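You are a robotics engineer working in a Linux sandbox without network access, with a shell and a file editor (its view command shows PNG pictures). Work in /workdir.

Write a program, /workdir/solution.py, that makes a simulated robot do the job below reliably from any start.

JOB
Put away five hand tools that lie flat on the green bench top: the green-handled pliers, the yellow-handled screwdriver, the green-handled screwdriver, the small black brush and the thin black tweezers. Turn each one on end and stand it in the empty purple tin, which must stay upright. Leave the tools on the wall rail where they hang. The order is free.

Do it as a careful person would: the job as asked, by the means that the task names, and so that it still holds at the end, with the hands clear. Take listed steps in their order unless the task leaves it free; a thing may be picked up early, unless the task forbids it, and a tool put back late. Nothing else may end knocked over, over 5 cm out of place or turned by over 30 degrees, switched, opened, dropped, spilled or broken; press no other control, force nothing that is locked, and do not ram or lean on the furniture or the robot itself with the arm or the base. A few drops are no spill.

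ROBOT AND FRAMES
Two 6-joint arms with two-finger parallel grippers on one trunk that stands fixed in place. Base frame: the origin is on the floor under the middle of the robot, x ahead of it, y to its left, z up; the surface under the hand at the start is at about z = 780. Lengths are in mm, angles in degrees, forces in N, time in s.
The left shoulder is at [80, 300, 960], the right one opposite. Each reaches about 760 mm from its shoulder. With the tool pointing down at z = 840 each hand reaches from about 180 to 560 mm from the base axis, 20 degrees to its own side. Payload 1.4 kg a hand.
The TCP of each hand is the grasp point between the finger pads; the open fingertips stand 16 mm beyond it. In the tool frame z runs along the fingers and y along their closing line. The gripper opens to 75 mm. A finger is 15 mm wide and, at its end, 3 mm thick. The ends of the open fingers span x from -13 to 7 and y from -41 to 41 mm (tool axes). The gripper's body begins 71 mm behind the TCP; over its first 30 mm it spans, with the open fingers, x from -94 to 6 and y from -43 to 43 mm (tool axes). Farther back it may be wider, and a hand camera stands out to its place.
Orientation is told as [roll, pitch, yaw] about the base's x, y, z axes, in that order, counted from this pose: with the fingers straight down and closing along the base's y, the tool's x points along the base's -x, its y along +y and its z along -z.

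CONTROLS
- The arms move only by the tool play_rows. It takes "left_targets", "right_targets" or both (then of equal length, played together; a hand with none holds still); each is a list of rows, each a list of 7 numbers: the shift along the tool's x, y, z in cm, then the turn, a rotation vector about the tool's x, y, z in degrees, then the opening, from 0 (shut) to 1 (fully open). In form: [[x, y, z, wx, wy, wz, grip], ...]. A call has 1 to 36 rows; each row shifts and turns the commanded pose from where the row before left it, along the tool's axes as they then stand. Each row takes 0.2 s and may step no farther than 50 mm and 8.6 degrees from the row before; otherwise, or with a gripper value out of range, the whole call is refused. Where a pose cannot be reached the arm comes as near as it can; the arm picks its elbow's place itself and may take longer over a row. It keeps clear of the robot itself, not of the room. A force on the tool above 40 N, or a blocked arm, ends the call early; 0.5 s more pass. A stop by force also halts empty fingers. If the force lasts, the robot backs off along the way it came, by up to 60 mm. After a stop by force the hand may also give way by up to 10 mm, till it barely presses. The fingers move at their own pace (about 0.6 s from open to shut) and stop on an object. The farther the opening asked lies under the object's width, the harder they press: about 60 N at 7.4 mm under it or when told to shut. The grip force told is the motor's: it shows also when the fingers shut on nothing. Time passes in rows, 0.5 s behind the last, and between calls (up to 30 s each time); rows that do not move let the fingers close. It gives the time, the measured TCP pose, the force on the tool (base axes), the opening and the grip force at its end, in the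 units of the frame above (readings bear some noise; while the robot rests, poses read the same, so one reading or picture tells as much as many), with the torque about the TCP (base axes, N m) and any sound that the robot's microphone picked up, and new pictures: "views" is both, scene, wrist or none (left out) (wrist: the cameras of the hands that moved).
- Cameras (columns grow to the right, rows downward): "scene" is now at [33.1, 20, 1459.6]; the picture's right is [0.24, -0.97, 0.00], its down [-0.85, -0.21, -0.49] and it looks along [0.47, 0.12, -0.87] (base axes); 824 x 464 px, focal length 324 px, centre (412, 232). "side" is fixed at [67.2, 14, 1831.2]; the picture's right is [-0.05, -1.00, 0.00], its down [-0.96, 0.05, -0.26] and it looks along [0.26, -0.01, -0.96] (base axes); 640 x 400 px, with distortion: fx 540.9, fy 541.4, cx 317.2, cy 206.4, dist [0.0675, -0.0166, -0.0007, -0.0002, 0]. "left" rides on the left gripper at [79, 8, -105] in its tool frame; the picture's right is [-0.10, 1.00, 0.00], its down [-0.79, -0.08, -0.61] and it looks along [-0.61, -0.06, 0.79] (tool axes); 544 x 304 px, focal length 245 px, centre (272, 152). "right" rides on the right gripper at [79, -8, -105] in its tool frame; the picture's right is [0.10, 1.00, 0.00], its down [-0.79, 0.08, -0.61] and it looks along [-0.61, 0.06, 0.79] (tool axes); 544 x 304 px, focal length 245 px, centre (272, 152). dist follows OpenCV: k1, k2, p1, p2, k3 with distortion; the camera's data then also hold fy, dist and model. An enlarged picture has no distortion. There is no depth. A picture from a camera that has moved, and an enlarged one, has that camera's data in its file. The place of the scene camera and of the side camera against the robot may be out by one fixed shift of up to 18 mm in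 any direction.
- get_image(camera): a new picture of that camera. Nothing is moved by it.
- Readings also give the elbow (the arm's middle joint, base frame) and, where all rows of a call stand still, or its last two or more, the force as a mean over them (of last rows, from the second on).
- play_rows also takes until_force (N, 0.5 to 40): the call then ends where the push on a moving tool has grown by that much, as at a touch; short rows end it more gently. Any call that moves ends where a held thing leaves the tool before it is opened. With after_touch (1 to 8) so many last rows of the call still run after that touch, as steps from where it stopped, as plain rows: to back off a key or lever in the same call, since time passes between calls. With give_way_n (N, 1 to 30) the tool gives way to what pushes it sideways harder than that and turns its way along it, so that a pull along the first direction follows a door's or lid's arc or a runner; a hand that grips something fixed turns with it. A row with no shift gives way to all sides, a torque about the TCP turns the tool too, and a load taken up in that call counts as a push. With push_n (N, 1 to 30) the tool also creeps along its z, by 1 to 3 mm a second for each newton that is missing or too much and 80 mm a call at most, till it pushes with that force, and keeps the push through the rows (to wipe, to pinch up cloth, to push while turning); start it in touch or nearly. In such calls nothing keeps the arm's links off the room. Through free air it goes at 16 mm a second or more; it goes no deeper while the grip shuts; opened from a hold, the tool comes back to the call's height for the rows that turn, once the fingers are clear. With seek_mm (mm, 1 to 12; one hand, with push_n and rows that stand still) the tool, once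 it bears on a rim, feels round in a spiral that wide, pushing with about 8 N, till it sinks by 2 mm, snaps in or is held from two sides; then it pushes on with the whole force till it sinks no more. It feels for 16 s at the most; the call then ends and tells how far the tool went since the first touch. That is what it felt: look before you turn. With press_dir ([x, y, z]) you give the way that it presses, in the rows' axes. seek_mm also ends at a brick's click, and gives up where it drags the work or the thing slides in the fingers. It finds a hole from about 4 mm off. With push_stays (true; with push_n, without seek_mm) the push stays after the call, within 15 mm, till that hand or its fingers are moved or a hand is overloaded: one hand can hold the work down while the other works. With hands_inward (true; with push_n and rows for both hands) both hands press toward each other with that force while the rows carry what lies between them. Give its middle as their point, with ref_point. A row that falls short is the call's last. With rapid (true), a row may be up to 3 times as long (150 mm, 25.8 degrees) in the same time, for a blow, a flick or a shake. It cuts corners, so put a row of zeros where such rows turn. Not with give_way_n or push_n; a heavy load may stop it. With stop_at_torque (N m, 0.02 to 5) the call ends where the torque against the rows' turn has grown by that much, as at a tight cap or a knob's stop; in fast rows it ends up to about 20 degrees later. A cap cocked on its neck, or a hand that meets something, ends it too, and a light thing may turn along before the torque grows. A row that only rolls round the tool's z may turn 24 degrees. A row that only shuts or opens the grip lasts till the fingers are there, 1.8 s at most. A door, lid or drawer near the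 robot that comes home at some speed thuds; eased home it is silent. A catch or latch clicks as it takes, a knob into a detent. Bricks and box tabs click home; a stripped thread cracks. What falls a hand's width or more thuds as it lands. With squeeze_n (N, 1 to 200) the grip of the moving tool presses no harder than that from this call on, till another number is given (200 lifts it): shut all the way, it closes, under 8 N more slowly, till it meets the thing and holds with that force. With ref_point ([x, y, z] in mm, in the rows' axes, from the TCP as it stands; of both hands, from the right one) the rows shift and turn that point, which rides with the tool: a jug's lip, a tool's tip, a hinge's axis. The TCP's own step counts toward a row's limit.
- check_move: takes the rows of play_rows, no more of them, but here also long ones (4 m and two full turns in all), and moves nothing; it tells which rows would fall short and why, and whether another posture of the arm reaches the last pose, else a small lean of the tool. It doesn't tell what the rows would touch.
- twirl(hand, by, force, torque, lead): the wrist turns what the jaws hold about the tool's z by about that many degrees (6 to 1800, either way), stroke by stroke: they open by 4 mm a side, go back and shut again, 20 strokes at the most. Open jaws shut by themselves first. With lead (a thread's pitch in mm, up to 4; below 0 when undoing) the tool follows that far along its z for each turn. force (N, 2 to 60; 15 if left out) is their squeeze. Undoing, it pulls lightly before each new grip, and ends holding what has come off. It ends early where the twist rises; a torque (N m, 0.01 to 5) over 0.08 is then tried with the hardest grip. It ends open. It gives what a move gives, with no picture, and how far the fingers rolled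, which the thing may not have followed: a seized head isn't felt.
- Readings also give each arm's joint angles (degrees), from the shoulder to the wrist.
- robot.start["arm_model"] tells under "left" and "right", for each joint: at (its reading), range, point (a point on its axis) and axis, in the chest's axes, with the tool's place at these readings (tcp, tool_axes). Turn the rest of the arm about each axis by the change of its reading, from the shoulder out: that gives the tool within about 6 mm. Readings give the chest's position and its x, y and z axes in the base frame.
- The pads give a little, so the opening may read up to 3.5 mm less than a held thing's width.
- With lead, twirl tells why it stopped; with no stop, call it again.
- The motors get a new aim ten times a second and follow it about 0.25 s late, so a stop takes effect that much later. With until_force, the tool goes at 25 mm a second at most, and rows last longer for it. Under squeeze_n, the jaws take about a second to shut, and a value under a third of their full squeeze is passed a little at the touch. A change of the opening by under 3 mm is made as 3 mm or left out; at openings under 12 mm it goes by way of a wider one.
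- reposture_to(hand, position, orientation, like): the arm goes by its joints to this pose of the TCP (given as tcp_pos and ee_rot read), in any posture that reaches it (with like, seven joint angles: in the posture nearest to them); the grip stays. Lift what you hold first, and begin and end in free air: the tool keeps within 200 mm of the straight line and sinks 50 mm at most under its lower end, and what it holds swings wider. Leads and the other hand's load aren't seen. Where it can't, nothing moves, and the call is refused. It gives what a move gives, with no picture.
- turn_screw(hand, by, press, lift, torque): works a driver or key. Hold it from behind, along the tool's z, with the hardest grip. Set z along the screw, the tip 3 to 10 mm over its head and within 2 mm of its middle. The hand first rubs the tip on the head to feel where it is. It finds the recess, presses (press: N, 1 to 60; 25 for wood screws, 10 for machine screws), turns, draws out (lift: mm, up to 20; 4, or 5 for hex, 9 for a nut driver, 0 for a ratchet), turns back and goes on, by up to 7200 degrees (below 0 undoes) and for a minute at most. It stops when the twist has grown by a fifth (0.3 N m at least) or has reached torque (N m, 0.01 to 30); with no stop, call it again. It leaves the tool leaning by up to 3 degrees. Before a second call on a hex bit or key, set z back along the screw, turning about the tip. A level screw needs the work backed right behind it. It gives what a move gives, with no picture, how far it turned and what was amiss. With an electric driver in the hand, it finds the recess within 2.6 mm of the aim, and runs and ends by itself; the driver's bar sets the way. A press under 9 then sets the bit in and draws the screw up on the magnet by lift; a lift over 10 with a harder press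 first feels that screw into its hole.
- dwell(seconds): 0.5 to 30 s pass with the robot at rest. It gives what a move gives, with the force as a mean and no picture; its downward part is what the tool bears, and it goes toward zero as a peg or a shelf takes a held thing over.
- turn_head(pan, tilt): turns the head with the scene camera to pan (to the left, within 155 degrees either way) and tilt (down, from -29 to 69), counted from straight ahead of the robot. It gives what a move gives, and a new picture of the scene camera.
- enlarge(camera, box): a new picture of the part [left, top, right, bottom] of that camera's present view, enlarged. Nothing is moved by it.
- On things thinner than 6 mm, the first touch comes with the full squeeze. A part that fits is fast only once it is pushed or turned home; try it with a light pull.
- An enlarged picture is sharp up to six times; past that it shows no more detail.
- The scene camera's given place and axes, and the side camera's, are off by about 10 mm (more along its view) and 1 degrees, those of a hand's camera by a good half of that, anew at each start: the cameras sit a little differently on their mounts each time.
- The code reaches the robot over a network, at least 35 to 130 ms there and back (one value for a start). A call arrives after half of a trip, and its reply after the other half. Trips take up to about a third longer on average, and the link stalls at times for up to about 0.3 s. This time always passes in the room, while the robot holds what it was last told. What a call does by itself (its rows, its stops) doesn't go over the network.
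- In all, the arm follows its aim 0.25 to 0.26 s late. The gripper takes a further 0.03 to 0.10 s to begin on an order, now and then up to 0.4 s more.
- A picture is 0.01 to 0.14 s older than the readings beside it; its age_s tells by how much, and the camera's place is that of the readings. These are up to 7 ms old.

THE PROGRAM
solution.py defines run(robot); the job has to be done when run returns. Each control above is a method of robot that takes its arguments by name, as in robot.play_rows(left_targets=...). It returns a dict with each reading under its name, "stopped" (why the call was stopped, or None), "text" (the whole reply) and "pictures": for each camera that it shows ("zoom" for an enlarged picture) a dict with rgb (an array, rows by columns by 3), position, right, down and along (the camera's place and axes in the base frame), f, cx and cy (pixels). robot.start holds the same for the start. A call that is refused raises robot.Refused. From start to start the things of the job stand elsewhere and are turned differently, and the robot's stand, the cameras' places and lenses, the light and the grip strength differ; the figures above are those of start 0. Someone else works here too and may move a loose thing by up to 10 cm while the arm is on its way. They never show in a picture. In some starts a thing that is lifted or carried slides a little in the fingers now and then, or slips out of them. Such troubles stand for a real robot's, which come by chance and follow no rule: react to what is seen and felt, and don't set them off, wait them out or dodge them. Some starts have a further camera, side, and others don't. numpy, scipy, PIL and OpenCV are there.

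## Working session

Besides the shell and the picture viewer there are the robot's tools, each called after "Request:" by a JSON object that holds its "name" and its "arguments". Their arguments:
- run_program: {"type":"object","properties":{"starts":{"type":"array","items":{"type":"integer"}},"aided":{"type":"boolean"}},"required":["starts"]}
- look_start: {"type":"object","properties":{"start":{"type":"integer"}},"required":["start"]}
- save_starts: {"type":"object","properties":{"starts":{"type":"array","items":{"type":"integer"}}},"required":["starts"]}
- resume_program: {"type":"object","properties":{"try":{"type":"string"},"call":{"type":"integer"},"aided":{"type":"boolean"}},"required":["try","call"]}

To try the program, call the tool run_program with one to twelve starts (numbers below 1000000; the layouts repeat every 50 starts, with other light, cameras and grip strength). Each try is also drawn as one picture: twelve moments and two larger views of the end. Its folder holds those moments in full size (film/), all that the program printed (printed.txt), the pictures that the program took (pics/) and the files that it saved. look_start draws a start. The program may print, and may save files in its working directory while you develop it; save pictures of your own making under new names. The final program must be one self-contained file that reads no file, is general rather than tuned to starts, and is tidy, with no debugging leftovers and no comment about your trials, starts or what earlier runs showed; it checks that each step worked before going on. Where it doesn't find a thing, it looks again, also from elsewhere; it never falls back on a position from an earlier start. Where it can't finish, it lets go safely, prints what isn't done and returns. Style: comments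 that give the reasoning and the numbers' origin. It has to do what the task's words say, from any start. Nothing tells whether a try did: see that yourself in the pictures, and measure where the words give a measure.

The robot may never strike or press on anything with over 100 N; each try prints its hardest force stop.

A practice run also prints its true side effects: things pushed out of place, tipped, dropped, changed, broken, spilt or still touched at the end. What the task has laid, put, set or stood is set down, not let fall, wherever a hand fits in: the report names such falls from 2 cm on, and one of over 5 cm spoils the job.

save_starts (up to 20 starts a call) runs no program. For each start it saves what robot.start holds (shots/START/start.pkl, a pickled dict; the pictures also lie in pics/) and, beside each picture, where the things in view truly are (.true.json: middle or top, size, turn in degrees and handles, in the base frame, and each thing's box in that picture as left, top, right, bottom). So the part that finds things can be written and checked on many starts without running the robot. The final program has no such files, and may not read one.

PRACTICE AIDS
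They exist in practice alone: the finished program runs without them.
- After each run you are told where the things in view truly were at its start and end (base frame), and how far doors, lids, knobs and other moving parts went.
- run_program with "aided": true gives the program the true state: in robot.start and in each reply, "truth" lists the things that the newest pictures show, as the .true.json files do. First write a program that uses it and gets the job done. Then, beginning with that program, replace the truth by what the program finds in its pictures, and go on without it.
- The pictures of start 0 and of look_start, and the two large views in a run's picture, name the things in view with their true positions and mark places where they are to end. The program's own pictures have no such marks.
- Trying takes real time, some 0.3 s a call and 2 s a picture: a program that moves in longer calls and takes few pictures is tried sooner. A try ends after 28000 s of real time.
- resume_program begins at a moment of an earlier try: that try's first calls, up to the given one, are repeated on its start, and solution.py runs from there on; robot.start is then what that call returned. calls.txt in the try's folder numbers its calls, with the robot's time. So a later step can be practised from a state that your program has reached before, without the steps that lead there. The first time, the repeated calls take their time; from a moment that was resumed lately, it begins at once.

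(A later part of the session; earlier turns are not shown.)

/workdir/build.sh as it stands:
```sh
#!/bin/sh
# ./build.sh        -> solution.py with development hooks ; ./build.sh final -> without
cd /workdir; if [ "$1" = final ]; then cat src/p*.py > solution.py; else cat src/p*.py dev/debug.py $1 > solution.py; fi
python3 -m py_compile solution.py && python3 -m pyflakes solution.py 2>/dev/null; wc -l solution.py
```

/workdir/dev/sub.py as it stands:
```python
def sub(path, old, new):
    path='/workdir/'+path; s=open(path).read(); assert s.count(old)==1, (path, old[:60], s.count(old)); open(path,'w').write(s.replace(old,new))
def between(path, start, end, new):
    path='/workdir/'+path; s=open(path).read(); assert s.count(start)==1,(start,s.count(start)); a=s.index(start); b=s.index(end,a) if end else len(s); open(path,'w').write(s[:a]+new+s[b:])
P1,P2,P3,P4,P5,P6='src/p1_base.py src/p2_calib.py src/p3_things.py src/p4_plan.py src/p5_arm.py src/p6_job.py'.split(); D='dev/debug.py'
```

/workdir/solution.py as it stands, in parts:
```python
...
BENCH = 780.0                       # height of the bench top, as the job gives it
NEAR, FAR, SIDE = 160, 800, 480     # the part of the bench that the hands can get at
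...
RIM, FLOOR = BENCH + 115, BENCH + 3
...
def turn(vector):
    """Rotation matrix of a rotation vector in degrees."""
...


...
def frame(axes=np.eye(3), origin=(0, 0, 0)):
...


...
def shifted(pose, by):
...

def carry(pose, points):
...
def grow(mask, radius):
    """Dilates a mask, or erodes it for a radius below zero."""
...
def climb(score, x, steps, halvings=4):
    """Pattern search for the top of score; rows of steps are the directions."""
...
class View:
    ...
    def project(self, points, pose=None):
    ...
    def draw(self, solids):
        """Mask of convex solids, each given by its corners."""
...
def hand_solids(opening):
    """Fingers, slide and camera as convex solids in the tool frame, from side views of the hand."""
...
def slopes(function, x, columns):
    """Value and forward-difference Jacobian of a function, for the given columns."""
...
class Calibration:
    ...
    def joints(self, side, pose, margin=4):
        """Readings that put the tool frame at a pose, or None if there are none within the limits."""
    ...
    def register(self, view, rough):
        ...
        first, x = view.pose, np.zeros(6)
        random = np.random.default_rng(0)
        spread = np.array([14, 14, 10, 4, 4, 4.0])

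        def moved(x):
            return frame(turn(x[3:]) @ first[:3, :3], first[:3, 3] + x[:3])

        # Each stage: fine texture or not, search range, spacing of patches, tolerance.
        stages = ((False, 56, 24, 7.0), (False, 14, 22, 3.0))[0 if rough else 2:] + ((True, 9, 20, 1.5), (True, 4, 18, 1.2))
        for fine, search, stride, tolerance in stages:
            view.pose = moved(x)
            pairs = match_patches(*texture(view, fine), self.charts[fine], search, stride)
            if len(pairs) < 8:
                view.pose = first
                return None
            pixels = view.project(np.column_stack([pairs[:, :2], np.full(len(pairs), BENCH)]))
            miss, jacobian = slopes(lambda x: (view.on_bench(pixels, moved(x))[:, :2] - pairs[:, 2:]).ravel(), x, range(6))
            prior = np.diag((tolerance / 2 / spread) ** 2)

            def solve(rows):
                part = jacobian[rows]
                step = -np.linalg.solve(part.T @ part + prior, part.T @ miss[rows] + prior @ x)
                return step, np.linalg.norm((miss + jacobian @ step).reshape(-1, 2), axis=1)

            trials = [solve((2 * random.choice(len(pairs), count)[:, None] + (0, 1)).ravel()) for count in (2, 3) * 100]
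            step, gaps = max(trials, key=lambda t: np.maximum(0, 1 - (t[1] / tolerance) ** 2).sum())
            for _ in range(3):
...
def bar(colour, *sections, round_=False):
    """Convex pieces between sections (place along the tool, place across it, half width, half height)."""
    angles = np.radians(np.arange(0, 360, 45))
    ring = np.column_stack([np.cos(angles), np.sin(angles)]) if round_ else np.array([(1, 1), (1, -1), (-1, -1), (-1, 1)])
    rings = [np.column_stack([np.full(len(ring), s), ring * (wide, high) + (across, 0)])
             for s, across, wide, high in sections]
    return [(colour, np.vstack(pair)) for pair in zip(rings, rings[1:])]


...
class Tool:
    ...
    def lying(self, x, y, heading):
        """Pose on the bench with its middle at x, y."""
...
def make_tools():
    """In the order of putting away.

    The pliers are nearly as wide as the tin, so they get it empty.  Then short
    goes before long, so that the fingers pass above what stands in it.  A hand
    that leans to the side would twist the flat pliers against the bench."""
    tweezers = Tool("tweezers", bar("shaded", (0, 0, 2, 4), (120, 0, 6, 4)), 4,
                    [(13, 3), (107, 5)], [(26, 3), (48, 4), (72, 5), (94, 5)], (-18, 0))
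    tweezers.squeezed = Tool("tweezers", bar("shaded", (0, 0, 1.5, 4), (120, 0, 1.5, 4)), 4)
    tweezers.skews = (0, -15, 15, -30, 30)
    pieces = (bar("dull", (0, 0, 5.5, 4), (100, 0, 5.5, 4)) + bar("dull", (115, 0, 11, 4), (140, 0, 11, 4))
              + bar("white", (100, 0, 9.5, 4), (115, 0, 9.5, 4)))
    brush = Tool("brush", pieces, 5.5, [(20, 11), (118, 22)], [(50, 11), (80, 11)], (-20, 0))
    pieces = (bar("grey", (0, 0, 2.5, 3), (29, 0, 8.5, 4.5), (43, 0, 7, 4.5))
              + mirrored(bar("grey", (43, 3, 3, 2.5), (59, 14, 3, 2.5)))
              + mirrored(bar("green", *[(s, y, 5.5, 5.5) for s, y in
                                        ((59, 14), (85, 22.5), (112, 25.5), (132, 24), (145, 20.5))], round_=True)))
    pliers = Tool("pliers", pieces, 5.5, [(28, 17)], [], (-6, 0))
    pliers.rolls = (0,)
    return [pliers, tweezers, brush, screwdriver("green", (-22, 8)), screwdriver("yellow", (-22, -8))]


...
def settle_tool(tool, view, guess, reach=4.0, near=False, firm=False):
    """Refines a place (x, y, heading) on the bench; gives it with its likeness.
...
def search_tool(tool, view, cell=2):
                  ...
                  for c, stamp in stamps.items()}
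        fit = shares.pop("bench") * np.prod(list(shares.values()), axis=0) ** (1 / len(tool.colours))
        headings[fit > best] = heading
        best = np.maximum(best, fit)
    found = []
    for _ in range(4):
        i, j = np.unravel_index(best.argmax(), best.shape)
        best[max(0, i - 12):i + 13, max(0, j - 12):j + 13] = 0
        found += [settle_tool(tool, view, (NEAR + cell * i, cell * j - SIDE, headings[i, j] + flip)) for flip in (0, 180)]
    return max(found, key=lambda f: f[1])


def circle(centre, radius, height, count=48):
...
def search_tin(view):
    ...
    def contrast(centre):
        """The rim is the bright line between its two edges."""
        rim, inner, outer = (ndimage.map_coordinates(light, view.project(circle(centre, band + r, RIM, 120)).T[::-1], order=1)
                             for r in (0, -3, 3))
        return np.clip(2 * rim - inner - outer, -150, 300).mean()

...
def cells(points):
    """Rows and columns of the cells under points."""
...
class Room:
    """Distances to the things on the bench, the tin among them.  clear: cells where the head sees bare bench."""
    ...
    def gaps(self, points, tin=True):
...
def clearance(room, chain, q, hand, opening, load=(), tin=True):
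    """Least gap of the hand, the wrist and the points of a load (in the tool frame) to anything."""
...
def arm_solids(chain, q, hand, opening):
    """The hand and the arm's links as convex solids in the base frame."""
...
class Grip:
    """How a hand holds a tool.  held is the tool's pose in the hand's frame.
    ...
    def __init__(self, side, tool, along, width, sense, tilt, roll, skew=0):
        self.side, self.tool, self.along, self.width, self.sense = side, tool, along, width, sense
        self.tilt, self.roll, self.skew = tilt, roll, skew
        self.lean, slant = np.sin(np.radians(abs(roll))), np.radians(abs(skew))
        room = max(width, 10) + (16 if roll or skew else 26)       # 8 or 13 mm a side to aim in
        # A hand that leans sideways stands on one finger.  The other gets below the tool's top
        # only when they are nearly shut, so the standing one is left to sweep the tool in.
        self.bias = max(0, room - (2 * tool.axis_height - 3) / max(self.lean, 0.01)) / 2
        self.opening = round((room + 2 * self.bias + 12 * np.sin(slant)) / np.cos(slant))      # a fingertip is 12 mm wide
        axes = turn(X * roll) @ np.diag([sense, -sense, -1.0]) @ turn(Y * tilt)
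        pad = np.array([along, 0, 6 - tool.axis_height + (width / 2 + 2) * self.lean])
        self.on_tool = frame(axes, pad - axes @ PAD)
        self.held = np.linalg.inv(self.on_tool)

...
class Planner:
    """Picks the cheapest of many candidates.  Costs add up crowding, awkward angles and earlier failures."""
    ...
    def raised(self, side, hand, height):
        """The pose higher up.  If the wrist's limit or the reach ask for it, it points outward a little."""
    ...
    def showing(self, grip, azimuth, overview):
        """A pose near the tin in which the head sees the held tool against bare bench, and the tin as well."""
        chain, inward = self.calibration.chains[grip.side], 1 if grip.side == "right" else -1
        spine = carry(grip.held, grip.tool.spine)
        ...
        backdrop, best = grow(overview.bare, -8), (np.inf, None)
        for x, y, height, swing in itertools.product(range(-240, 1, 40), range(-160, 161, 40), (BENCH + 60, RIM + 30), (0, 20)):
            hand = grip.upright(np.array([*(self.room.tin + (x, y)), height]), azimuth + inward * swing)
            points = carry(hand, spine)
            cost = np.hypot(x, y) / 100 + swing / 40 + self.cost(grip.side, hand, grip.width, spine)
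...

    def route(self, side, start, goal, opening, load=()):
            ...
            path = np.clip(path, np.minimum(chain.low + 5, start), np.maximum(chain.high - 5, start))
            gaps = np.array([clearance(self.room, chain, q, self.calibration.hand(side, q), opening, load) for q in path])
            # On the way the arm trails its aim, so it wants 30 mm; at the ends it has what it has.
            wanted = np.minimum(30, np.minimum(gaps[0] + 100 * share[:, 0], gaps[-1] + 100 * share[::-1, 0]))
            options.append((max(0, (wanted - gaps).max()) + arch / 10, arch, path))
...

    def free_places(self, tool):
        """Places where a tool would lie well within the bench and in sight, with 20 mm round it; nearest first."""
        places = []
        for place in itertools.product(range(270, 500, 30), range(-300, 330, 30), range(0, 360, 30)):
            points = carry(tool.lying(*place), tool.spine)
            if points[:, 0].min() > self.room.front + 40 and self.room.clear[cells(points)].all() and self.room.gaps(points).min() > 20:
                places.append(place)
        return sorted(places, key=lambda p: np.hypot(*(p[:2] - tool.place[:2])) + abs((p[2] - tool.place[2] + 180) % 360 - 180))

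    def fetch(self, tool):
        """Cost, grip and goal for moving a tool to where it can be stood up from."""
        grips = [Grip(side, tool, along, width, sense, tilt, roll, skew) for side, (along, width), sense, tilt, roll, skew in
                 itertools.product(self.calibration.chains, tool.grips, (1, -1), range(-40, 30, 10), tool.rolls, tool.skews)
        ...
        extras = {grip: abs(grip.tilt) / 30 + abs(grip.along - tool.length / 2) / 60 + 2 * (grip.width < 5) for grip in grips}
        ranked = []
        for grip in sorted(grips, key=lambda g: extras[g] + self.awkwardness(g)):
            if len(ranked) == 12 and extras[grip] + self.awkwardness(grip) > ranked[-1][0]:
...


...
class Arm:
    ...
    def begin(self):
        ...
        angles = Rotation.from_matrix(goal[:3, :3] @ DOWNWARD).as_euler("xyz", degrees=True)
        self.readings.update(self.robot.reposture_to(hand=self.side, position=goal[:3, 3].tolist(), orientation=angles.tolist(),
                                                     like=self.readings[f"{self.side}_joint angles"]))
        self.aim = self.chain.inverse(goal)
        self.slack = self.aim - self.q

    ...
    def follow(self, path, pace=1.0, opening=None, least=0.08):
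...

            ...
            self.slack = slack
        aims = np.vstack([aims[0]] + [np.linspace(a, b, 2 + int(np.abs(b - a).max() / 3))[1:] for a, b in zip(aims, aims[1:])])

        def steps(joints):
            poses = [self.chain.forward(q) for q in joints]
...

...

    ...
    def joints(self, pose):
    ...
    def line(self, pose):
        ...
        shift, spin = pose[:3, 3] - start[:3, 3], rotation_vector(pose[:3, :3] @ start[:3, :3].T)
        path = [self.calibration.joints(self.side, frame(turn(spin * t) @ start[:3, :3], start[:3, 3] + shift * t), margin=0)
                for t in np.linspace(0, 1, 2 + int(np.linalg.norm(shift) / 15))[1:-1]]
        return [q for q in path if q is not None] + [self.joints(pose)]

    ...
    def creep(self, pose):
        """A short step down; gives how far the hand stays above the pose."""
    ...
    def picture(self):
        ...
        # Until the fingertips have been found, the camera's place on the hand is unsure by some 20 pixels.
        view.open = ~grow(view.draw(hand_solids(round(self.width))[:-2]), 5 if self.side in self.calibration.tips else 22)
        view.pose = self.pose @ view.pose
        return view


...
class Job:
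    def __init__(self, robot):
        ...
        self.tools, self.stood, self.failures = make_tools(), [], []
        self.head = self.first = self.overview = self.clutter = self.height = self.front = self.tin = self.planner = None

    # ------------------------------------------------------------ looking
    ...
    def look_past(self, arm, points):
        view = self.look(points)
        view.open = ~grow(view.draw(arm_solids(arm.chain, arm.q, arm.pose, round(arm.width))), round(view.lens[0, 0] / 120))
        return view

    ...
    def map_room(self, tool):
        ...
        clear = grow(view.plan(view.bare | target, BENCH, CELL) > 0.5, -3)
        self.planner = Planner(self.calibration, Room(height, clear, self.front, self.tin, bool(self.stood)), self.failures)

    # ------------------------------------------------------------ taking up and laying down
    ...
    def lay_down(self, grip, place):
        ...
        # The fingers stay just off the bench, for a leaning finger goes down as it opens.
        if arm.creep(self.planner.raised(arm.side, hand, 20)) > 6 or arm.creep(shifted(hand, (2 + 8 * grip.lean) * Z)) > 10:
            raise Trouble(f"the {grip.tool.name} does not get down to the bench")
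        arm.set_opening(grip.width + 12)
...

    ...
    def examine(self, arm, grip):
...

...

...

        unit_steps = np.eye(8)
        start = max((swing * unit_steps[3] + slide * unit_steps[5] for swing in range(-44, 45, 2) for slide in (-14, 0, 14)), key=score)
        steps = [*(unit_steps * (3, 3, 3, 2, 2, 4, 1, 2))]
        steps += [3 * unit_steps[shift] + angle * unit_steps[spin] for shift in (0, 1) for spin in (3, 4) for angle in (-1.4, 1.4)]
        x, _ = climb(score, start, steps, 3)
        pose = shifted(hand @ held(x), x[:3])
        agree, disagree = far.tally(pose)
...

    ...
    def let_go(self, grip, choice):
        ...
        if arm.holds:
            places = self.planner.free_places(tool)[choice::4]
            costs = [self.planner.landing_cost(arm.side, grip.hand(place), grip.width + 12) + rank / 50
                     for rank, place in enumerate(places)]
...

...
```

```bash
cd /workdir/dev && cat > e_tidy.py <<'EOF'
from sub import *
# ---- p2
sub(P2, '''        stages = ((False, 56, 24, 7.0), (False, 14, 22, 3.0))[0 if rough else 2:] + ((True, 9, 20, 1.5), (True, 4, 18, 1.2))
        for fine, search, stride, tolerance in stages:
''', '''        stages = (False, 56, 24, 7.0), (False, 14, 22, 3.0), (True, 9, 20, 1.5), (True, 4, 18, 1.2)
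        for fine, search, stride, tolerance in stages if rough else stages[2:]:
''')
sub(P2, '''            miss, jacobian = slopes(lambda x: (view.on_bench(pixels, moved(x))[:, :2] - pairs[:, 2:]).ravel(), x, range(6))
''', '''            miss, jacobian = slopes(lambda x: (view.on_bench(pixels, moved(x))[:, :2] - pairs[:, 2:]).ravel(),
                                    x, range(6))
''')
# ---- p3
sub(P3, '''    ring = np.column_stack([np.cos(angles), np.sin(angles)]) if round_ else np.array([(1, 1), (1, -1), (-1, -1), (-1, 1)])
''', '''    square = np.array([(1, 1), (1, -1), (-1, -1), (-1, 1)])
    ring = np.column_stack([np.cos(angles), np.sin(angles)]) if round_ else square
''')
sub(P3, '''        found += [settle_tool(tool, view, (NEAR + cell * i, cell * j - SIDE, headings[i, j] + flip)) for flip in (0, 180)]
''', '''        for flip in (0, 180):
            found.append(settle_tool(tool, view, (NEAR + cell * i, cell * j - SIDE, headings[i, j] + flip)))
''')
sub(P3, '''        rim, inner, outer = (ndimage.map_coordinates(light, view.project(circle(centre, band + r, RIM, 120)).T[::-1], order=1)
                             for r in (0, -3, 3))
''', '''        lines = (view.project(circle(centre, band + r, RIM, 120)) for r in (0, -3, 3))
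        rim, inner, outer = (ndimage.map_coordinates(light, pixels.T[::-1], order=1) for pixels in lines)
''')
sub(P3, '''    The pliers are nearly as wide as the tin, so they get it empty.  Then short
    goes before long, so that the fingers pass above what stands in it.  A hand
    that leans to the side would twist the flat pliers against the bench."""''',
'''    The pliers are nearly as wide as the tin, so they get it empty.  Then short
    goes before long, so that the fingers pass above what stands in it.  A hand
    that leans to the side would twist the flat pliers against the bench; the
    light tweezers turn readily, so the fingers may come down on them aslant."""''')
# ---- p4
sub(P4, '''        self.opening = round((room + 2 * self.bias + 12 * np.sin(slant)) / np.cos(slant))      # a fingertip is 12 mm wide
''', '''        # Aslant, the fingertip's width of 12 mm takes up room as well.
        self.opening = round((room + 2 * self.bias + 12 * np.sin(slant)) / np.cos(slant))
''')
sub(P4, '''        for x, y, height, swing in itertools.product(range(-240, 1, 40), range(-160, 161, 40), (BENCH + 60, RIM + 30), (0, 20)):
''', '''        for x, y, height, swing in itertools.product(
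                range(-240, 1, 40), range(-160, 161, 40), (BENCH + 60, RIM + 30), (0, 20)):
''')
sub(P4, '''            gaps = np.array([clearance(self.room, chain, q, self.calibration.hand(side, q), opening, load) for q in path])
''', '''            gaps = np.array([clearance(self.room, chain, q, self.calibration.hand(side, q), opening, load)
                             for q in path])
''')
between(P4, '''        places = []
        for place in itertools.product(range(270, 500, 30)''', '''    def fetch(self, tool):''', '''        places = []
        for place in itertools.product(range(270, 500, 30), range(-300, 330, 30), range(0, 360, 30)):
            points = carry(tool.lying(*place), tool.spine)
            on_bench = points[:, 0].min() > self.room.front + 40 and self.room.clear[cells(points)].all()
            if on_bench and self.room.gaps(points).min() > 20:
                places.append(place)
        x, y, heading = tool.place
        return sorted(places, key=lambda p: np.hypot(p[0] - x, p[1] - y) + abs((p[2] - heading + 180) % 360 - 180))

''')
between(P4, '''        grips = [Grip(side, tool, along, width, sense, tilt, roll, skew) for''', '''        ranked = []
''', '''        options = itertools.product(
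            self.calibration.chains, tool.grips, (1, -1), range(-40, 30, 10), tool.rolls, tool.skews)
        grips = [Grip(side, tool, along, width, sense, tilt, roll, skew)
                 for side, (along, width), sense, tilt, roll, skew in options
                 if not skew or 25 < along < tool.length - 25]      # aslant, a finger would pass the end
        extras = {g: abs(g.tilt) / 30 + abs(g.along - tool.length / 2) / 60 + 2 * (g.width < 5) for g in grips}
''')
# ---- p5
sub(P5, '''        self.readings.update(self.robot.reposture_to(hand=self.side, position=goal[:3, 3].tolist(), orientation=angles.tolist(),
                                                     like=self.readings[f"{self.side}_joint angles"]))
''', '''        self.readings.update(self.robot.reposture_to(
            hand=self.side, position=goal[:3, 3].tolist(), orientation=angles.tolist(),
            like=self.readings[f"{self.side}_joint angles"]))
''')
sub(P5, '''        aims = np.vstack([aims[0]] + [np.linspace(a, b, 2 + int(np.abs(b - a).max() / 3))[1:] for a, b in zip(aims, aims[1:])])
''', '''        aims = np.vstack([aims[0]] + [np.linspace(a, b, 2 + int(np.abs(b - a).max() / 3))[1:]
                                      for a, b in zip(aims, aims[1:])])
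''')
sub(P5, '''        path = [self.calibration.joints(self.side, frame(turn(spin * t) @ start[:3, :3], start[:3, 3] + shift * t), margin=0)
                for t in np.linspace(0, 1, 2 + int(np.linalg.norm(shift) / 15))[1:-1]]
''', '''        poses = [frame(turn(spin * t) @ start[:3, :3], start[:3, 3] + shift * t)
                 for t in np.linspace(0, 1, 2 + int(np.linalg.norm(shift) / 15))[1:-1]]
        path = [self.calibration.joints(self.side, between, margin=0) for between in poses]
''')
sub(P5, '''        view.open = ~grow(view.draw(hand_solids(round(self.width))[:-2]), 5 if self.side in self.calibration.tips else 22)
''', '''        margin = 5 if self.side in self.calibration.tips else 22
        view.open = ~grow(view.draw(hand_solids(round(self.width))[:-2]), margin)
''')
# ---- p6
sub(P6, '''        self.head = self.first = self.overview = self.clutter = self.height = self.front = self.tin = self.planner = None
''', '''        self.head = self.first = self.overview = None       # the head's whole view; the bench at first and now
        self.clutter = self.height = self.front = self.tin = self.planner = None
''')
sub(P6, '''        view.open = ~grow(view.draw(arm_solids(arm.chain, arm.q, arm.pose, round(arm.width))), round(view.lens[0, 0] / 120))
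''', '''        hidden = view.draw(arm_solids(arm.chain, arm.q, arm.pose, round(arm.width)))
        view.open = ~grow(hidden, round(view.lens[0, 0] / 120))
''')
sub(P6, '''        self.planner = Planner(self.calibration, Room(height, clear, self.front, self.tin, bool(self.stood)), self.failures)
''', '''        room = Room(height, clear, self.front, self.tin, bool(self.stood))
        self.planner = Planner(self.calibration, room, self.failures)
''')
sub(P6, '''        if arm.creep(self.planner.raised(arm.side, hand, 20)) > 6 or arm.creep(shifted(hand, (2 + 8 * grip.lean) * Z)) > 10:
''', '''        low = shifted(hand, (2 + 8 * grip.lean) * Z)
        if arm.creep(self.planner.raised(arm.side, hand, 20)) > 6 or arm.creep(low) > 10:
''')
sub(P6, '''        start = max((swing * unit_steps[3] + slide * unit_steps[5] for swing in range(-44, 45, 2) for slide in (-14, 0, 14)), key=score)
        steps = [*(unit_steps * (3, 3, 3, 2, 2, 4, 1, 2))]
        steps += [3 * unit_steps[shift] + angle * unit_steps[spin] for shift in (0, 1) for spin in (3, 4) for angle in (-1.4, 1.4)]
        x, _ = climb(score, start, steps, 3)
''', '''        starts = [swing * one[3] + slide * one[5] for swing in range(-44, 45, 2) for slide in (-14, 0, 14)]
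        steps = [*(one * (3, 3, 3, 2, 2, 4, 1, 2))]
        steps += [3 * one[shift] + angle * one[spin] for shift in (0, 1) for spin in (3, 4) for angle in (-1.4, 1.4)]
        x, _ = climb(score, max(starts, key=score), steps, 3)
''')
sub(P6, "        unit_steps = np.eye(8)\n", "        one = np.eye(8)\n")
sub(P6, '''            places = self.planner.free_places(tool)[choice::4]
''', '''            places = self.planner.free_places(tool)[choice::4] + [tool.place]       # at worst, where it lay
''')
EOF
python3 e_tidy.py && cd .. && awk 'length > 120 {print FILENAME":"FNR": "length}' src/*.py; ./build.sh final
cat > dev/lint.py <<'EOF'
import ast, sys, builtins, symtable
src=open('/workdir/solution.py').read(); tree=ast.parse(src)
loads={n.id for n in ast.walk(tree) if isinstance(n,ast.Name) and isinstance(n.ctx,ast.Load)}
attrs={n.attr for n in ast.walk(tree) if isinstance(n,ast.Attribute) and isinstance(n.ctx,ast.Load)}
top=symtable.symtable(src,'s','exec'); G={s.get_name() for s in top.get_symbols() if s.is_assigned() or s.is_imported() or s.is_namespace()}
for g in sorted(G):
    if g not in loads and g!='run': print('unused global',g)
def walk(t):
    for s in t.get_symbols():
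        if s.is_global() and s.is_referenced() and s.get_name() not in G and not hasattr(builtins,s.get_name()): print('undefined',s.get_name(),t.get_name())
    for c in t.get_children(): walk(c)
walk(top)
for f in ast.walk(tree):
    if isinstance(f,ast.FunctionDef):
        L={n.id for n in ast.walk(f) if isinstance(n,ast.Name) and isinstance(n.ctx,ast.Load)}
        S={n.id for n in ast.walk(f) if isinstance(n,ast.Name) and isinstance(n.ctx,ast.Store)}|{a.arg for a in f.args.args}
        for n in S-L-{'_','self'}: print('unused local',f.name,n)
        if f.name not in loads|attrs and f.name not in('run','__init__'): print('unused def',f.name)
for n in ast.walk(tree):
    if isinstance(n,ast.Attribute) and isinstance(n.ctx,ast.Store) and n.attr not in attrs: print('unused attr',n.attr,n.lineno)
EOF
python3 dev/lint.py; grep -n -i "start \|trial\|run \|earlier\|debug\|truth" solution.py
```

```text
1609 solution.py
99:                trial = score(x + step)
100:                if trial > best:
101:                    best, x = trial, x + step
111:    """Kinematics of one arm, from the axes that robot.start tells."""
210:        """An image of this camera laid on a level plane; rows run along x, columns along y."""
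412:            trials = [solve((2 * random.choice(len(pairs), count)[:, None] + (0, 1)).ravel()) for count in (2, 3) * 100]
413:            step, gaps = max(trials, key=lambda t: np.maximum(0, 1 - (t[1] / tolerance) ** 2).sum())
437:        The last goes start from all round, in case the errors exceed the search range."""
892:    """Picks the cheapest of many candidates.  Costs add up crowding, awkward angles and earlier failures."""
1005:            path = start + (goal - start) * share + arch * np.sin(np.pi * share) ** 0.6 * RAISING
1155:        start = self.pose
```

Request:
{"name": "run_program", "arguments": {"starts": [20,21,22,23,24,25]}}

```text
start 20: the program ran to its end; ended at 498 s after 292 calls; force stops 0; side effects: none; picture: runs/021_start20/film.png
truly, at the start (base frame, mm): flat pliers middle [392.0, -287.0, 785.0], turned -180.0 degrees; tool tin middle [440.0, -10.0, 837.0], turned 158.0 degrees; anti-static brush middle [341.0, 95.0, 786.0], turned -96.0 degrees; cross-head screwdriver middle [350.0, -124.0, 789.0], turned -180.0 degrees; cross-head screwdriver middle [330.0, -304.0, 789.0], turned -180.0 degrees; tweezers middle [568.0, 246.0, 784.0], turned 93.0 degrees; flat pliers moving half middle [363.0, -298.0, 785.0], turned to 0.0 degrees (shut 0.0, open 25.0); splicer battery middle [480.0, 300.0, 826.0], turned -90.0 degrees; supply board middle [330.0, 250.0, 789.0], turned -100.0 degrees; cooling fan module middle [380.0, 425.0, 794.0], turned -150.0 degrees; cooling fan rotor middle [390.0, 430.0, 796.0], turned to -0.0 degrees (shut 0.0, open 360.0); hot air hose middle [472.0, -410.0, 795.0]; label tape middle [530.0, -370.0, 789.0], turned 180.0 degrees; hot air wand middle [585.0, -252.0, 834.0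], turned 20.0 degrees; foam swab middle [414.0, 148.0, 784.0], turned -80.0 degrees; tweezers sprung leg middle [562.0, 246.0, 784.0], turned to -0.0 degrees (shut 0.0, open 4.0)
truly, at the end (base frame, mm): flat pliers middle [457.0, -3.0, 853.0], turned 143.0 degrees; tool tin middle [440.0, -10.0, 837.0], turned 158.0 degrees; anti-static brush middle [434.0, 0.0, 852.0], turned -105.0 degrees; cross-head screwdriver middle [443.0, -14.0, 858.0], turned 163.0 degrees; cross-head screwdriver middle [420.0, -6.0, 859.0], turned 133.0 degrees; tweezers middle [453.0, -4.0, 838.0], turned 119.0 degrees; microscope power key middle [550.0, 541.0, 1009.0], slid to -0.0 (shut 0.0, open 3.0); spare driver chuck middle [261.0, -595.0, 808.0], turned to -0.0 degrees (shut 0.0, open 360.0); chassis board screw middle [379.0, 644.0, 822.0], slid to 0.0 (shut 0.0, open 5.0); spare driver trigger middle [335.0, -646.0, 808.0], slid to -0.0 (shut 0.0, open 6.0); spare cordless driver middle [348.0, -656.0, 808.0], turned 177.0 degrees; spare driver direction slider middle [395.0, -571.0, 808.0], slid to 0.0 (shut 0.0, open 14.0); black test probe middle [280.0, 554.0, 785.0], turned -90.0 degrees; red test probe middle [250.0, 554.0, 785.0], turned -90.0 degrees; open splicer chassis middle [420.0, 710.0, 813.0], turned -82.0 degrees; cooling fan rotor middle [390.0, 430.0, 796.0], turned to -0.0 degrees (shut 0.0, open 360.0)
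truly, parts that move: flat pliers moving half turns from 0 (shut) to 25 (open) degrees: 0 at the start, 0 to 0 on the way, 0 at the end; cooling fan rotor turns from 0 (shut) to 360 (open) degrees: -0 at the start, -0 to -0 on the way, -0 at the end; tweezers sprung leg turns from 0 (shut) to 4 (open) degrees: -0 at the start, -0 to 4.2 on the way, -0 at the end; hot air station power switch turns from -7 (shut) to 7 (open) degrees: -7 at the start, -7 to -7 on the way, -7 at the end; spare driver direction slider slides from 0 (shut) to 14 (open) mm: 0 at the start, 0 to 0 on the way, 0 at the end; microscope power key slides from 0 (shut) to 3 (open) mm: -0 at the start, -0 to -0 on the way, -0 at the end; chassis board screw slides from 0 (shut) to 5 (open) mm: 0 at the start, 0 to 0 on the way, 0 at the end; spare driver chuck turns from 0 (shut) to 360 (open) degrees: -0 at the start, -0 to -0 on the way, -0 at the end

start 21: the program ran to its end; ended at 467 s after 270 calls; force stops 0; side effects: none; picture: runs/021_start21/film.png
truly, at the start (base frame, mm): flat pliers middle [392.0, -287.0, 785.0], turned -180.0 degrees; tool tin middle [455.0, -136.0, 837.0], turned -176.0 degrees; anti-static brush middle [237.0, -34.0, 786.0], turned 85.0 degrees; cross-head screwdriver middle [350.0, -124.0, 789.0], turned -180.0 degrees; cross-head screwdriver middle [330.0, -304.0, 789.0], turned -180.0 degrees; tweezers middle [530.0, 212.0, 784.0], turned -13.0 degrees; splicer battery middle [480.0, 300.0, 826.0], turned -90.0 degrees; flat pliers moving half middle [363.0, -298.0, 785.0], turned to 0.0 degrees (shut 0.0, open 25.0); supply board middle [330.0, 250.0, 789.0], turned -100.0 degrees; cooling fan module middle [380.0, 425.0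, 794.0], turned -150.0 degrees; cooling fan rotor middle [390.0, 430.0, 796.0], turned to -0.0 degrees (shut 0.0, open 360.0); hot air hose middle [472.0, -410.0, 795.0]; label tape middle [530.0, -370.0, 789.0], turned 180.0 degrees; hot air wand middle [585.0, -252.0, 834.0], turned 20.0 degrees; tweezers sprung leg middle [532.0, 218.0, 784.0], turned to -0.0 degrees (shut 0.0, open 4.0); foam swab middle [414.0, 148.0, 784.0], turned -80.0 degrees
truly, at the end (base frame, mm): flat pliers middle [472.0, -130.0, 854.0], turned 135.0 degrees; tool tin middle [455.0, -136.0, 837.0], turned -176.0 degrees; anti-static brush middle [447.0, -123.0, 851.0], turned 39.0 degrees; cross-head screwdriver middle [456.0, -135.0, 857.0], turned 143.0 degrees; cross-head screwdriver middle [435.0, -127.0, 859.0], turned 158.0 degrees; tweezers middle [465.0, -133.0, 837.0], turned 114.0 degrees; microscope power key middle [550.0, 541.0, 1009.0], slid to -0.0 (shut 0.0, open 3.0); spare driver chuck middle [261.0, -595.0, 808.0], turned to -0.0 degrees (shut 0.0, open 360.0); spare driver trigger middle [335.0, -646.0, 808.0], slid to -0.0 (shut 0.0, open 6.0); spare cordless driver middle [348.0, -656.0, 808.0], turned 177.0 degrees; spare driver direction slider middle [395.0, -571.0, 808.0], slid to 0.0 (shut 0.0, open 14.0); black test probe middle [280.0, 554.0, 785.0], turned -90.0 degrees; red test probe middle [250.0, 554.0, 785.0], turned -90.0 degrees; open splicer chassis middle [420.0, 710.0, 813.0], turned -82.0 degrees; cooling fan rotor middle [390.0, 430.0, 796.0], turned to -0.0 degrees (shut 0.0, open 360.0); cooling fan module middle [380.0, 425.0, 794.0], turned -150.0 degrees
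truly, parts that move: flat pliers moving half turns from 0 (shut) to 25 (open) degrees: 0 at the start, 0 to 0 on the way, 0 at the end; cooling fan rotor turns from 0 (shut) to 360 (open) degrees: -0 at the start, -0 to -0 on the way, -0 at the end; tweezers sprung leg turns from 0 (shut) to 4 (open) degrees: -0 at the start, -0 to 4.2 on the way, 0.9 at the end; spare driver direction slider slides from 0 (shut) to 14 (open) mm: 0 at the start, 0 to 0 on the way, 0 at the end; microscope power key slides from 0 (shut) to 3 (open) mm: -0 at the start, -0 to -0 on the way, -0 at the end; hot air station heat dial turns from 0 (shut) to 120 (open) degrees: 0 at the start, 0 to 0 on the way, 0 at the end; spare driver trigger slides from 0 (shut) to 6 (open) mm: -0 at the start, -0 to -0 on the way, -0 at the end; spare driver chuck turns from 0 (shut) to 360 (open) degrees: -0 at the start, -0 to -0 on the way, -0 at the end

start 22: the program ran to its end; ended at 429 s after 251 calls; force stops 0; side effects: none; picture: runs/021_start22/film.png
truly, at the start (base frame, mm): flat pliers middle [392.0, -237.0, 785.0], turned -180.0 degrees; tool tin middle [517.0, 38.0, 837.0], turned 5.0 degrees; anti-static brush middle [291.0, 15.0, 786.0], turned -112.0 degrees; cross-head screwdriver middle [350.0, -74.0, 789.0], turned -180.0 degrees; cross-head screwdriver middle [330.0, -254.0, 789.0], turned -180.0 degrees; tweezers middle [427.0, 104.0, 784.0], turned 2.0 degrees; splicer battery middle [480.0, 350.0, 826.0], turned -90.0 degrees; supply board middle [330.0, 300.0, 789.0], turned -100.0 degrees; flat pliers moving half middle [363.0, -248.0, 785.0], turned to 0.0 degrees (shut 0.0, open 25.0); hot air hose middle [472.0, -360.0, 795.0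]; foam swab middle [414.0, 198.0, 784.0], turned -80.0 degrees; label tape middle [530.0, -320.0, 789.0], turned 180.0 degrees; cooling fan module middle [380.0, 475.0, 794.0], turned -150.0 degrees; hot air wand middle [585.0, -202.0, 834.0], turned 20.0 degrees; cooling fan rotor middle [390.0, 480.0, 796.0], turned to -0.0 degrees (shut 0.0, open 360.0); wand stand middle [578.0, -204.0, 812.0], turned 20.0 degrees
truly, at the end (base frame, mm): flat pliers middle [534.0, 45.0, 853.0], turned 139.0 degrees; tool tin middle [517.0, 38.0, 837.0], turned 4.0 degrees; anti-static brush middle [526.0, 36.0, 852.0], turned 158.0 degrees; cross-head screwdriver middle [512.0, 33.0, 860.0], turned 132.0 degrees; cross-head screwdriver middle [505.0, 49.0, 857.0], turned 132.0 degrees; tweezers middle [530.0, 25.0, 842.0], turned -140.0 degrees; microscope power key middle [550.0, 591.0, 1009.0], slid to -0.0 (shut 0.0, open 3.0); spare driver chuck middle [261.0, -545.0, 808.0], turned to -0.0 degrees (shut 0.0, open 360.0); spare driver trigger middle [335.0, -596.0, 808.0], slid to -0.0 (shut 0.0, open 6.0); spare cordless driver middle [348.0, -606.0, 808.0], turned 177.0 degrees; spare driver direction slider middle [395.0, -521.0, 808.0], slid to 0.0 (shut 0.0, open 14.0); black test probe middle [280.0, 604.0, 785.0], turned -90.0 degrees; red test probe middle [250.0, 604.0, 785.0], turned -90.0 degrees; cooling fan rotor middle [390.0, 480.0, 796.0], turned to -0.0 degrees (shut 0.0, open 360.0); cooling fan module middle [380.0, 475.0, 794.0], turned -150.0 degrees; rubber foot middle [250.0, -735.0, 789.0], turned -80.0 degrees
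truly, parts that move: flat pliers moving half turns from 0 (shut) to 25 (open) degrees: 0 at the start, 0 to 1.5 on the way, 1.5 at the end; cooling fan rotor turns from 0 (shut) to 360 (open) degrees: -0 at the start, -0 to -0 on the way, -0 at the end; spare driver direction slider slides from 0 (shut) to 14 (open) mm: 0 at the start, 0 to 0 on the way, 0 at the end; hot air station heat dial turns from 0 (shut) to 120 (open) degrees: 0 at the start, 0 to 0 on the way, 0 at the end; spare driver chuck turns from 0 (shut) to 360 (open) degrees: -0 at the start, -0 to -0 on the way, -0 at the end; hot air station air dial turns from 0 (shut) to 90 (open) degrees: 0 at the start, 0 to 0 on the way, 0 at the end; microscope power key slides from 0 (shut) to 3 (open) mm: -0 at the start, -0 to -0 on the way, -0 at the end; spare driver trigger slides from 0 (shut) to 6 (open) mm: -0 at the start, -0 to -0 on the way, -0 at the end

start 23: the program ran to its end; ended at 413 s after 246 calls; force stops 0; side effects: none; picture: runs/021_start23/film.png
truly, at the start (base frame, mm): flat pliers middle [392.0, -237.0, 785.0], turned -180.0 degrees; tool tin middle [510.0, 57.0, 837.0], turned -8.0 degrees; anti-static brush middle [416.0, 9.0, 786.0], turned 112.0 degrees; cross-head screwdriver middle [350.0, -74.0, 789.0], turned -180.0 degrees; cross-head screwdriver middle [330.0, -254.0, 789.0], turned -180.0 degrees; tweezers middle [506.0, 206.0, 784.0], turned -10.0 degrees; supply board middle [330.0, 300.0, 789.0], turned -100.0 degrees; splicer battery middle [480.0, 350.0, 826.0], turned -90.0 degrees; flat pliers moving half middle [363.0, -248.0, 785.0], turned to 0.0 degrees (shut 0.0, open 25.0); hot air hose middle [472.0, -360.0, 795.0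]; foam swab middle [414.0, 198.0, 784.0], turned -80.0 degrees; label tape middle [530.0, -320.0, 789.0], turned 180.0 degrees; tweezers sprung leg middle [506.0, 212.0, 784.0], turned to -0.0 degrees (shut 0.0, open 4.0); hot air wand middle [585.0, -202.0, 834.0], turned 20.0 degrees; cooling fan module middle [380.0, 475.0, 794.0], turned -150.0 degrees; cooling fan rotor middle [390.0, 480.0, 796.0], turned to -0.0 degrees (shut 0.0, open 360.0)
truly, at the end (base frame, mm): flat pliers middle [524.0, 68.0, 854.0], turned 156.0 degrees; tool tin middle [510.0, 56.0, 837.0], turned -7.0 degrees; anti-static brush middle [515.0, 59.0, 852.0], turned -142.0 degrees; cross-head screwdriver middle [514.0, 46.0, 860.0], turned 151.0 degrees; cross-head screwdriver middle [495.0, 64.0, 858.0], turned 135.0 degrees; tweezers middle [526.0, 52.0, 842.0], turned 130.0 degrees; microscope power key middle [550.0, 591.0, 1009.0], slid to -0.0 (shut 0.0, open 3.0); spare driver chuck middle [261.0, -545.0, 808.0], turned to -0.0 degrees (shut 0.0, open 360.0); spare driver trigger middle [335.0, -596.0, 808.0], slid to -0.0 (shut 0.0, open 6.0); spare cordless driver middle [348.0, -606.0, 808.0], turned 177.0 degrees; spare driver direction slider middle [395.0, -521.0, 808.0], slid to 0.0 (shut 0.0, open 14.0); black test probe middle [280.0, 604.0, 785.0], turned -90.0 degrees; red test probe middle [250.0, 604.0, 785.0], turned -90.0 degrees; rubber foot middle [250.0, -735.0, 789.0], turned -80.0 degrees; cooling fan rotor middle [390.0, 480.0, 796.0], turned to -0.0 degrees (shut 0.0, open 360.0); cooling fan module middle [380.0, 475.0, 794.0], turned -150.0 degrees
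truly, parts that move: flat pliers moving half turns from 0 (shut) to 25 (open) degrees: 0 at the start, 0 to 0.1 on the way, 0.1 at the end; tweezers sprung leg turns from 0 (shut) to 4 (open) degrees: -0 at the start, -0 to 4.2 on the way, -0 at the end; cooling fan rotor turns from 0 (shut) to 360 (open) degrees: -0 at the start, -0 to -0 on the way, -0 at the end; spare driver direction slider slides from 0 (shut) to 14 (open) mm: 0 at the start, 0 to 0 on the way, 0 at the end; hot air station power switch turns from -7 (shut) to 7 (open) degrees: -7 at the start, -7 to -7 on the way, -7 at the end; hot air station heat dial turns from 0 (shut) to 120 (open) degrees: 0 at the start, 0 to 0 on the way, 0 at the end; hot air station air dial turns from 0 (shut) to 90 (open) degrees: 0 at the start, 0 to 0 on the way, 0 at the end; microscope power key slides from 0 (shut) to 3 (open) mm: -0 at the start, -0 to -0 on the way, -0 at the end

start 24: the program ran to its end; ended at 446 s after 260 calls; force stops 0; side effects: none; picture: runs/021_start24/film.png
truly, at the start (base frame, mm): flat pliers middle [442.0, -287.0, 785.0], turned -180.0 degrees; tool tin middle [516.0, -11.0, 837.0], turned -87.0 degrees; anti-static brush middle [370.0, 10.0, 786.0], turned -6.0 degrees; cross-head screwdriver middle [400.0, -124.0, 789.0], turned -180.0 degrees; cross-head screwdriver middle [380.0, -304.0, 789.0], turned -180.0 degrees; tweezers middle [623.0, 254.0, 784.0], turned -180.0 degrees; flat pliers moving half middle [413.0, -298.0, 785.0], turned to 0.0 degrees (shut 0.0, open 25.0); supply board middle [380.0, 250.0, 789.0], turned -100.0 degrees; splicer battery middle [530.0, 300.0, 826.0], turned -90.0 degrees; cooling fan module middle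 [430.0, 425.0, 794.0], turned -150.0 degrees; cooling fan rotor middle [440.0, 430.0, 796.0], turned to -0.0 degrees (shut 0.0, open 360.0); hot air hose middle [522.0, -410.0, 795.0]; foam swab middle [464.0, 148.0, 784.0], turned -80.0 degrees; label tape middle [580.0, -370.0, 789.0], turned 180.0 degrees; hot air wand middle [635.0, -252.0, 834.0], turned 20.0 degrees; suspect fuse middle [321.0, 85.0, 785.0], turned -70.0 degrees
truly, at the end (base frame, mm): flat pliers middle [541.0, -6.0, 854.0], turned 142.0 degrees; tool tin middle [520.0, -11.0, 837.0], turned -83.0 degrees; anti-static brush middle [527.0, -17.0, 853.0], turned -165.0 degrees; cross-head screwdriver middle [522.0, -28.0, 861.0], turned 160.0 degrees; cross-head screwdriver middle [509.0, -1.0, 856.0], turned 151.0 degrees; tweezers middle [528.0, -8.0, 843.0], turned -133.0 degrees; spare driver chuck middle [311.0, -595.0, 808.0], turned to -0.0 degrees (shut 0.0, open 360.0); spare driver trigger middle [385.0, -646.0, 808.0], slid to -0.0 (shut 0.0, open 6.0); red test probe middle [300.0, 554.0, 785.0], turned -90.0 degrees; black test probe middle [330.0, 554.0, 785.0], turned -90.0 degrees; spare cordless driver middle [398.0, -656.0, 808.0], turned 177.0 degrees; spare driver direction slider middle [445.0, -571.0, 808.0], slid to 0.0 (shut 0.0, open 14.0); red test lead middle [292.0, 769.0, 790.0]; black test lead middle [333.0, 771.0, 790.0]; cooling fan rotor middle [440.0, 430.0, 796.0], turned to -0.0 degrees (shut 0.0, open 360.0); rubber foot middle [300.0, -785.0, 789.0], turned -80.0 degrees
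truly, parts that move: flat pliers moving half turns from 0 (shut) to 25 (open) degrees: 0 at the start, 0 to 0 on the way, 0 at the end; cooling fan rotor turns from 0 (shut) to 360 (open) degrees: -0 at the start, -0 to -0 on the way, -0 at the end; spare driver direction slider slides from 0 (shut) to 14 (open) mm: 0 at the start, 0 to 0 on the way, 0 at the end; hot air station power switch turns from -7 (shut) to 7 (open) degrees: -7 at the start, -7 to -7 on the way, -7 at the end; spare driver chuck turns from 0 (shut) to 360 (open) degrees: -0 at the start, -0 to -0 on the way, -0 at the end; spare driver trigger slides from 0 (shut) to 6 (open) mm: -0 at the start, -0 to -0 on the way, -0 at the end; tweezers sprung leg turns from 0 (shut) to 4 (open) degrees: -0 at the start, -0 to 4.2 on the way, -0 at the end; microscope power key slides from 0 (shut) to 3 (open) mm: -0 at the start, -0 to -0 on the way, -0 at the end

start 25: the program ran to its end; ended at 498 s after 285 calls; force stops 0; side effects: none; picture: runs/021_start25/film.png
truly, at the start (base frame, mm): flat pliers middle [392.0, -287.0, 785.0], turned -180.0 degrees; tool tin middle [446.0, -71.0, 837.0], turned -115.0 degrees; anti-static brush middle [255.0, -73.0, 786.0], turned 96.0 degrees; cross-head screwdriver middle [350.0, -124.0, 789.0], turned -180.0 degrees; cross-head screwdriver middle [330.0, -304.0, 789.0], turned -180.0 degrees; tweezers middle [370.0, 118.0, 784.0], turned 99.0 degrees; splicer battery middle [480.0, 300.0, 826.0], turned -90.0 degrees; flat pliers moving half middle [363.0, -298.0, 785.0], turned to 0.0 degrees (shut 0.0, open 25.0); supply board middle [330.0, 250.0, 789.0], turned -100.0 degrees; hot air hose middle [472.0, -410.0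, 795.0]; cooling fan module middle [380.0, 425.0, 794.0], turned -150.0 degrees; cooling fan rotor middle [390.0, 430.0, 796.0], turned to -0.0 degrees (shut 0.0, open 360.0); label tape middle [530.0, -370.0, 789.0], turned 180.0 degrees; hot air wand middle [585.0, -252.0, 834.0], turned 20.0 degrees; foam swab middle [414.0, 148.0, 784.0], turned -80.0 degrees; wand stand middle [578.0, -254.0, 812.0], turned 20.0 degrees
truly, at the end (base frame, mm): flat pliers middle [466.0, -64.0, 854.0], turned 144.0 degrees; tool tin middle [448.0, -72.0, 837.0], turned -111.0 degrees; anti-static brush middle [459.0, -79.0, 851.0], turned -164.0 degrees; cross-head screwdriver middle [447.0, -80.0, 860.0], turned 163.0 degrees; cross-head screwdriver middle [435.0, -59.0, 858.0], turned 151.0 degrees; tweezers middle [456.0, -67.0, 844.0], turned -123.0 degrees; microscope power key middle [550.0, 541.0, 1009.0], slid to -0.0 (shut 0.0, open 3.0); spare driver chuck middle [261.0, -595.0, 808.0], turned to -0.0 degrees (shut 0.0, open 360.0); spare driver trigger middle [335.0, -646.0, 808.0], slid to -0.0 (shut 0.0, open 6.0); spare driver direction slider middle [395.0, -571.0, 808.0], slid to 0.0 (shut 0.0, open 14.0); spare cordless driver middle [348.0, -656.0, 808.0], turned 177.0 degrees; black test probe middle [280.0, 554.0, 785.0], turned -90.0 degrees; red test probe middle [250.0, 554.0, 785.0], turned -90.0 degrees; cooling fan rotor middle [390.0, 430.0, 796.0], turned to -0.0 degrees (shut 0.0, open 360.0); cooling fan module middle [380.0, 425.0, 794.0], turned -150.0 degrees; open splicer chassis middle [420.0, 710.0, 813.0], turned -82.0 degrees
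truly, parts that move: flat pliers moving half turns from 0 (shut) to 25 (open) degrees: 0 at the start, 0 to 0 on the way, -0 at the end; cooling fan rotor turns from 0 (shut) to 360 (open) degrees: -0 at the start, -0 to -0 on the way, -0 at the end; hot air station power switch turns from -7 (shut) to 7 (open) degrees: -7 at the start, -7 to -7 on the way, -7 at the end; spare driver direction slider slides from 0 (shut) to 14 (open) mm: 0 at the start, 0 to 0 on the way, 0 at the end; hot air station heat dial turns from 0 (shut) to 120 (open) degrees: 0 at the start, 0 to 0 on the way, 0 at the end; microscope power key slides from 0 (shut) to 3 (open) mm: -0 at the start, -0 to -0 on the way, -0 at the end; spare driver chuck turns from 0 (shut) to 360 (open) degrees: -0 at the start, -0 to -0 on the way, -0 at the end; spare driver trigger slides from 0 (shut) to 6 (open) mm: -0 at the start, -0 to -0 on the way, -0 at the end
```

```bash
cd /workdir && for d in runs/021_*; do echo "== $d: $(cat $d/printed.txt | tr '\n' ' ')"; done; ls runs/021_start24 runs/021_start24/film
```

```text
== runs/021_start20: 
== runs/021_start21: 
== runs/021_start22: 
== runs/021_start23: 
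== runs/021_start24: 
== runs/021_start25: 
runs/021_start24:
calls.txt
film
film.png
pics
printed.txt
solution.py

runs/021_start24/film:
00_0s.png
01_23s.png
02_43s.png
03_72s.png
04_106s.png
05_130s.png
06_165s.png
07_196s.png
08_246s.png
09_309s.png
10_366s.png
11_446s.png
```

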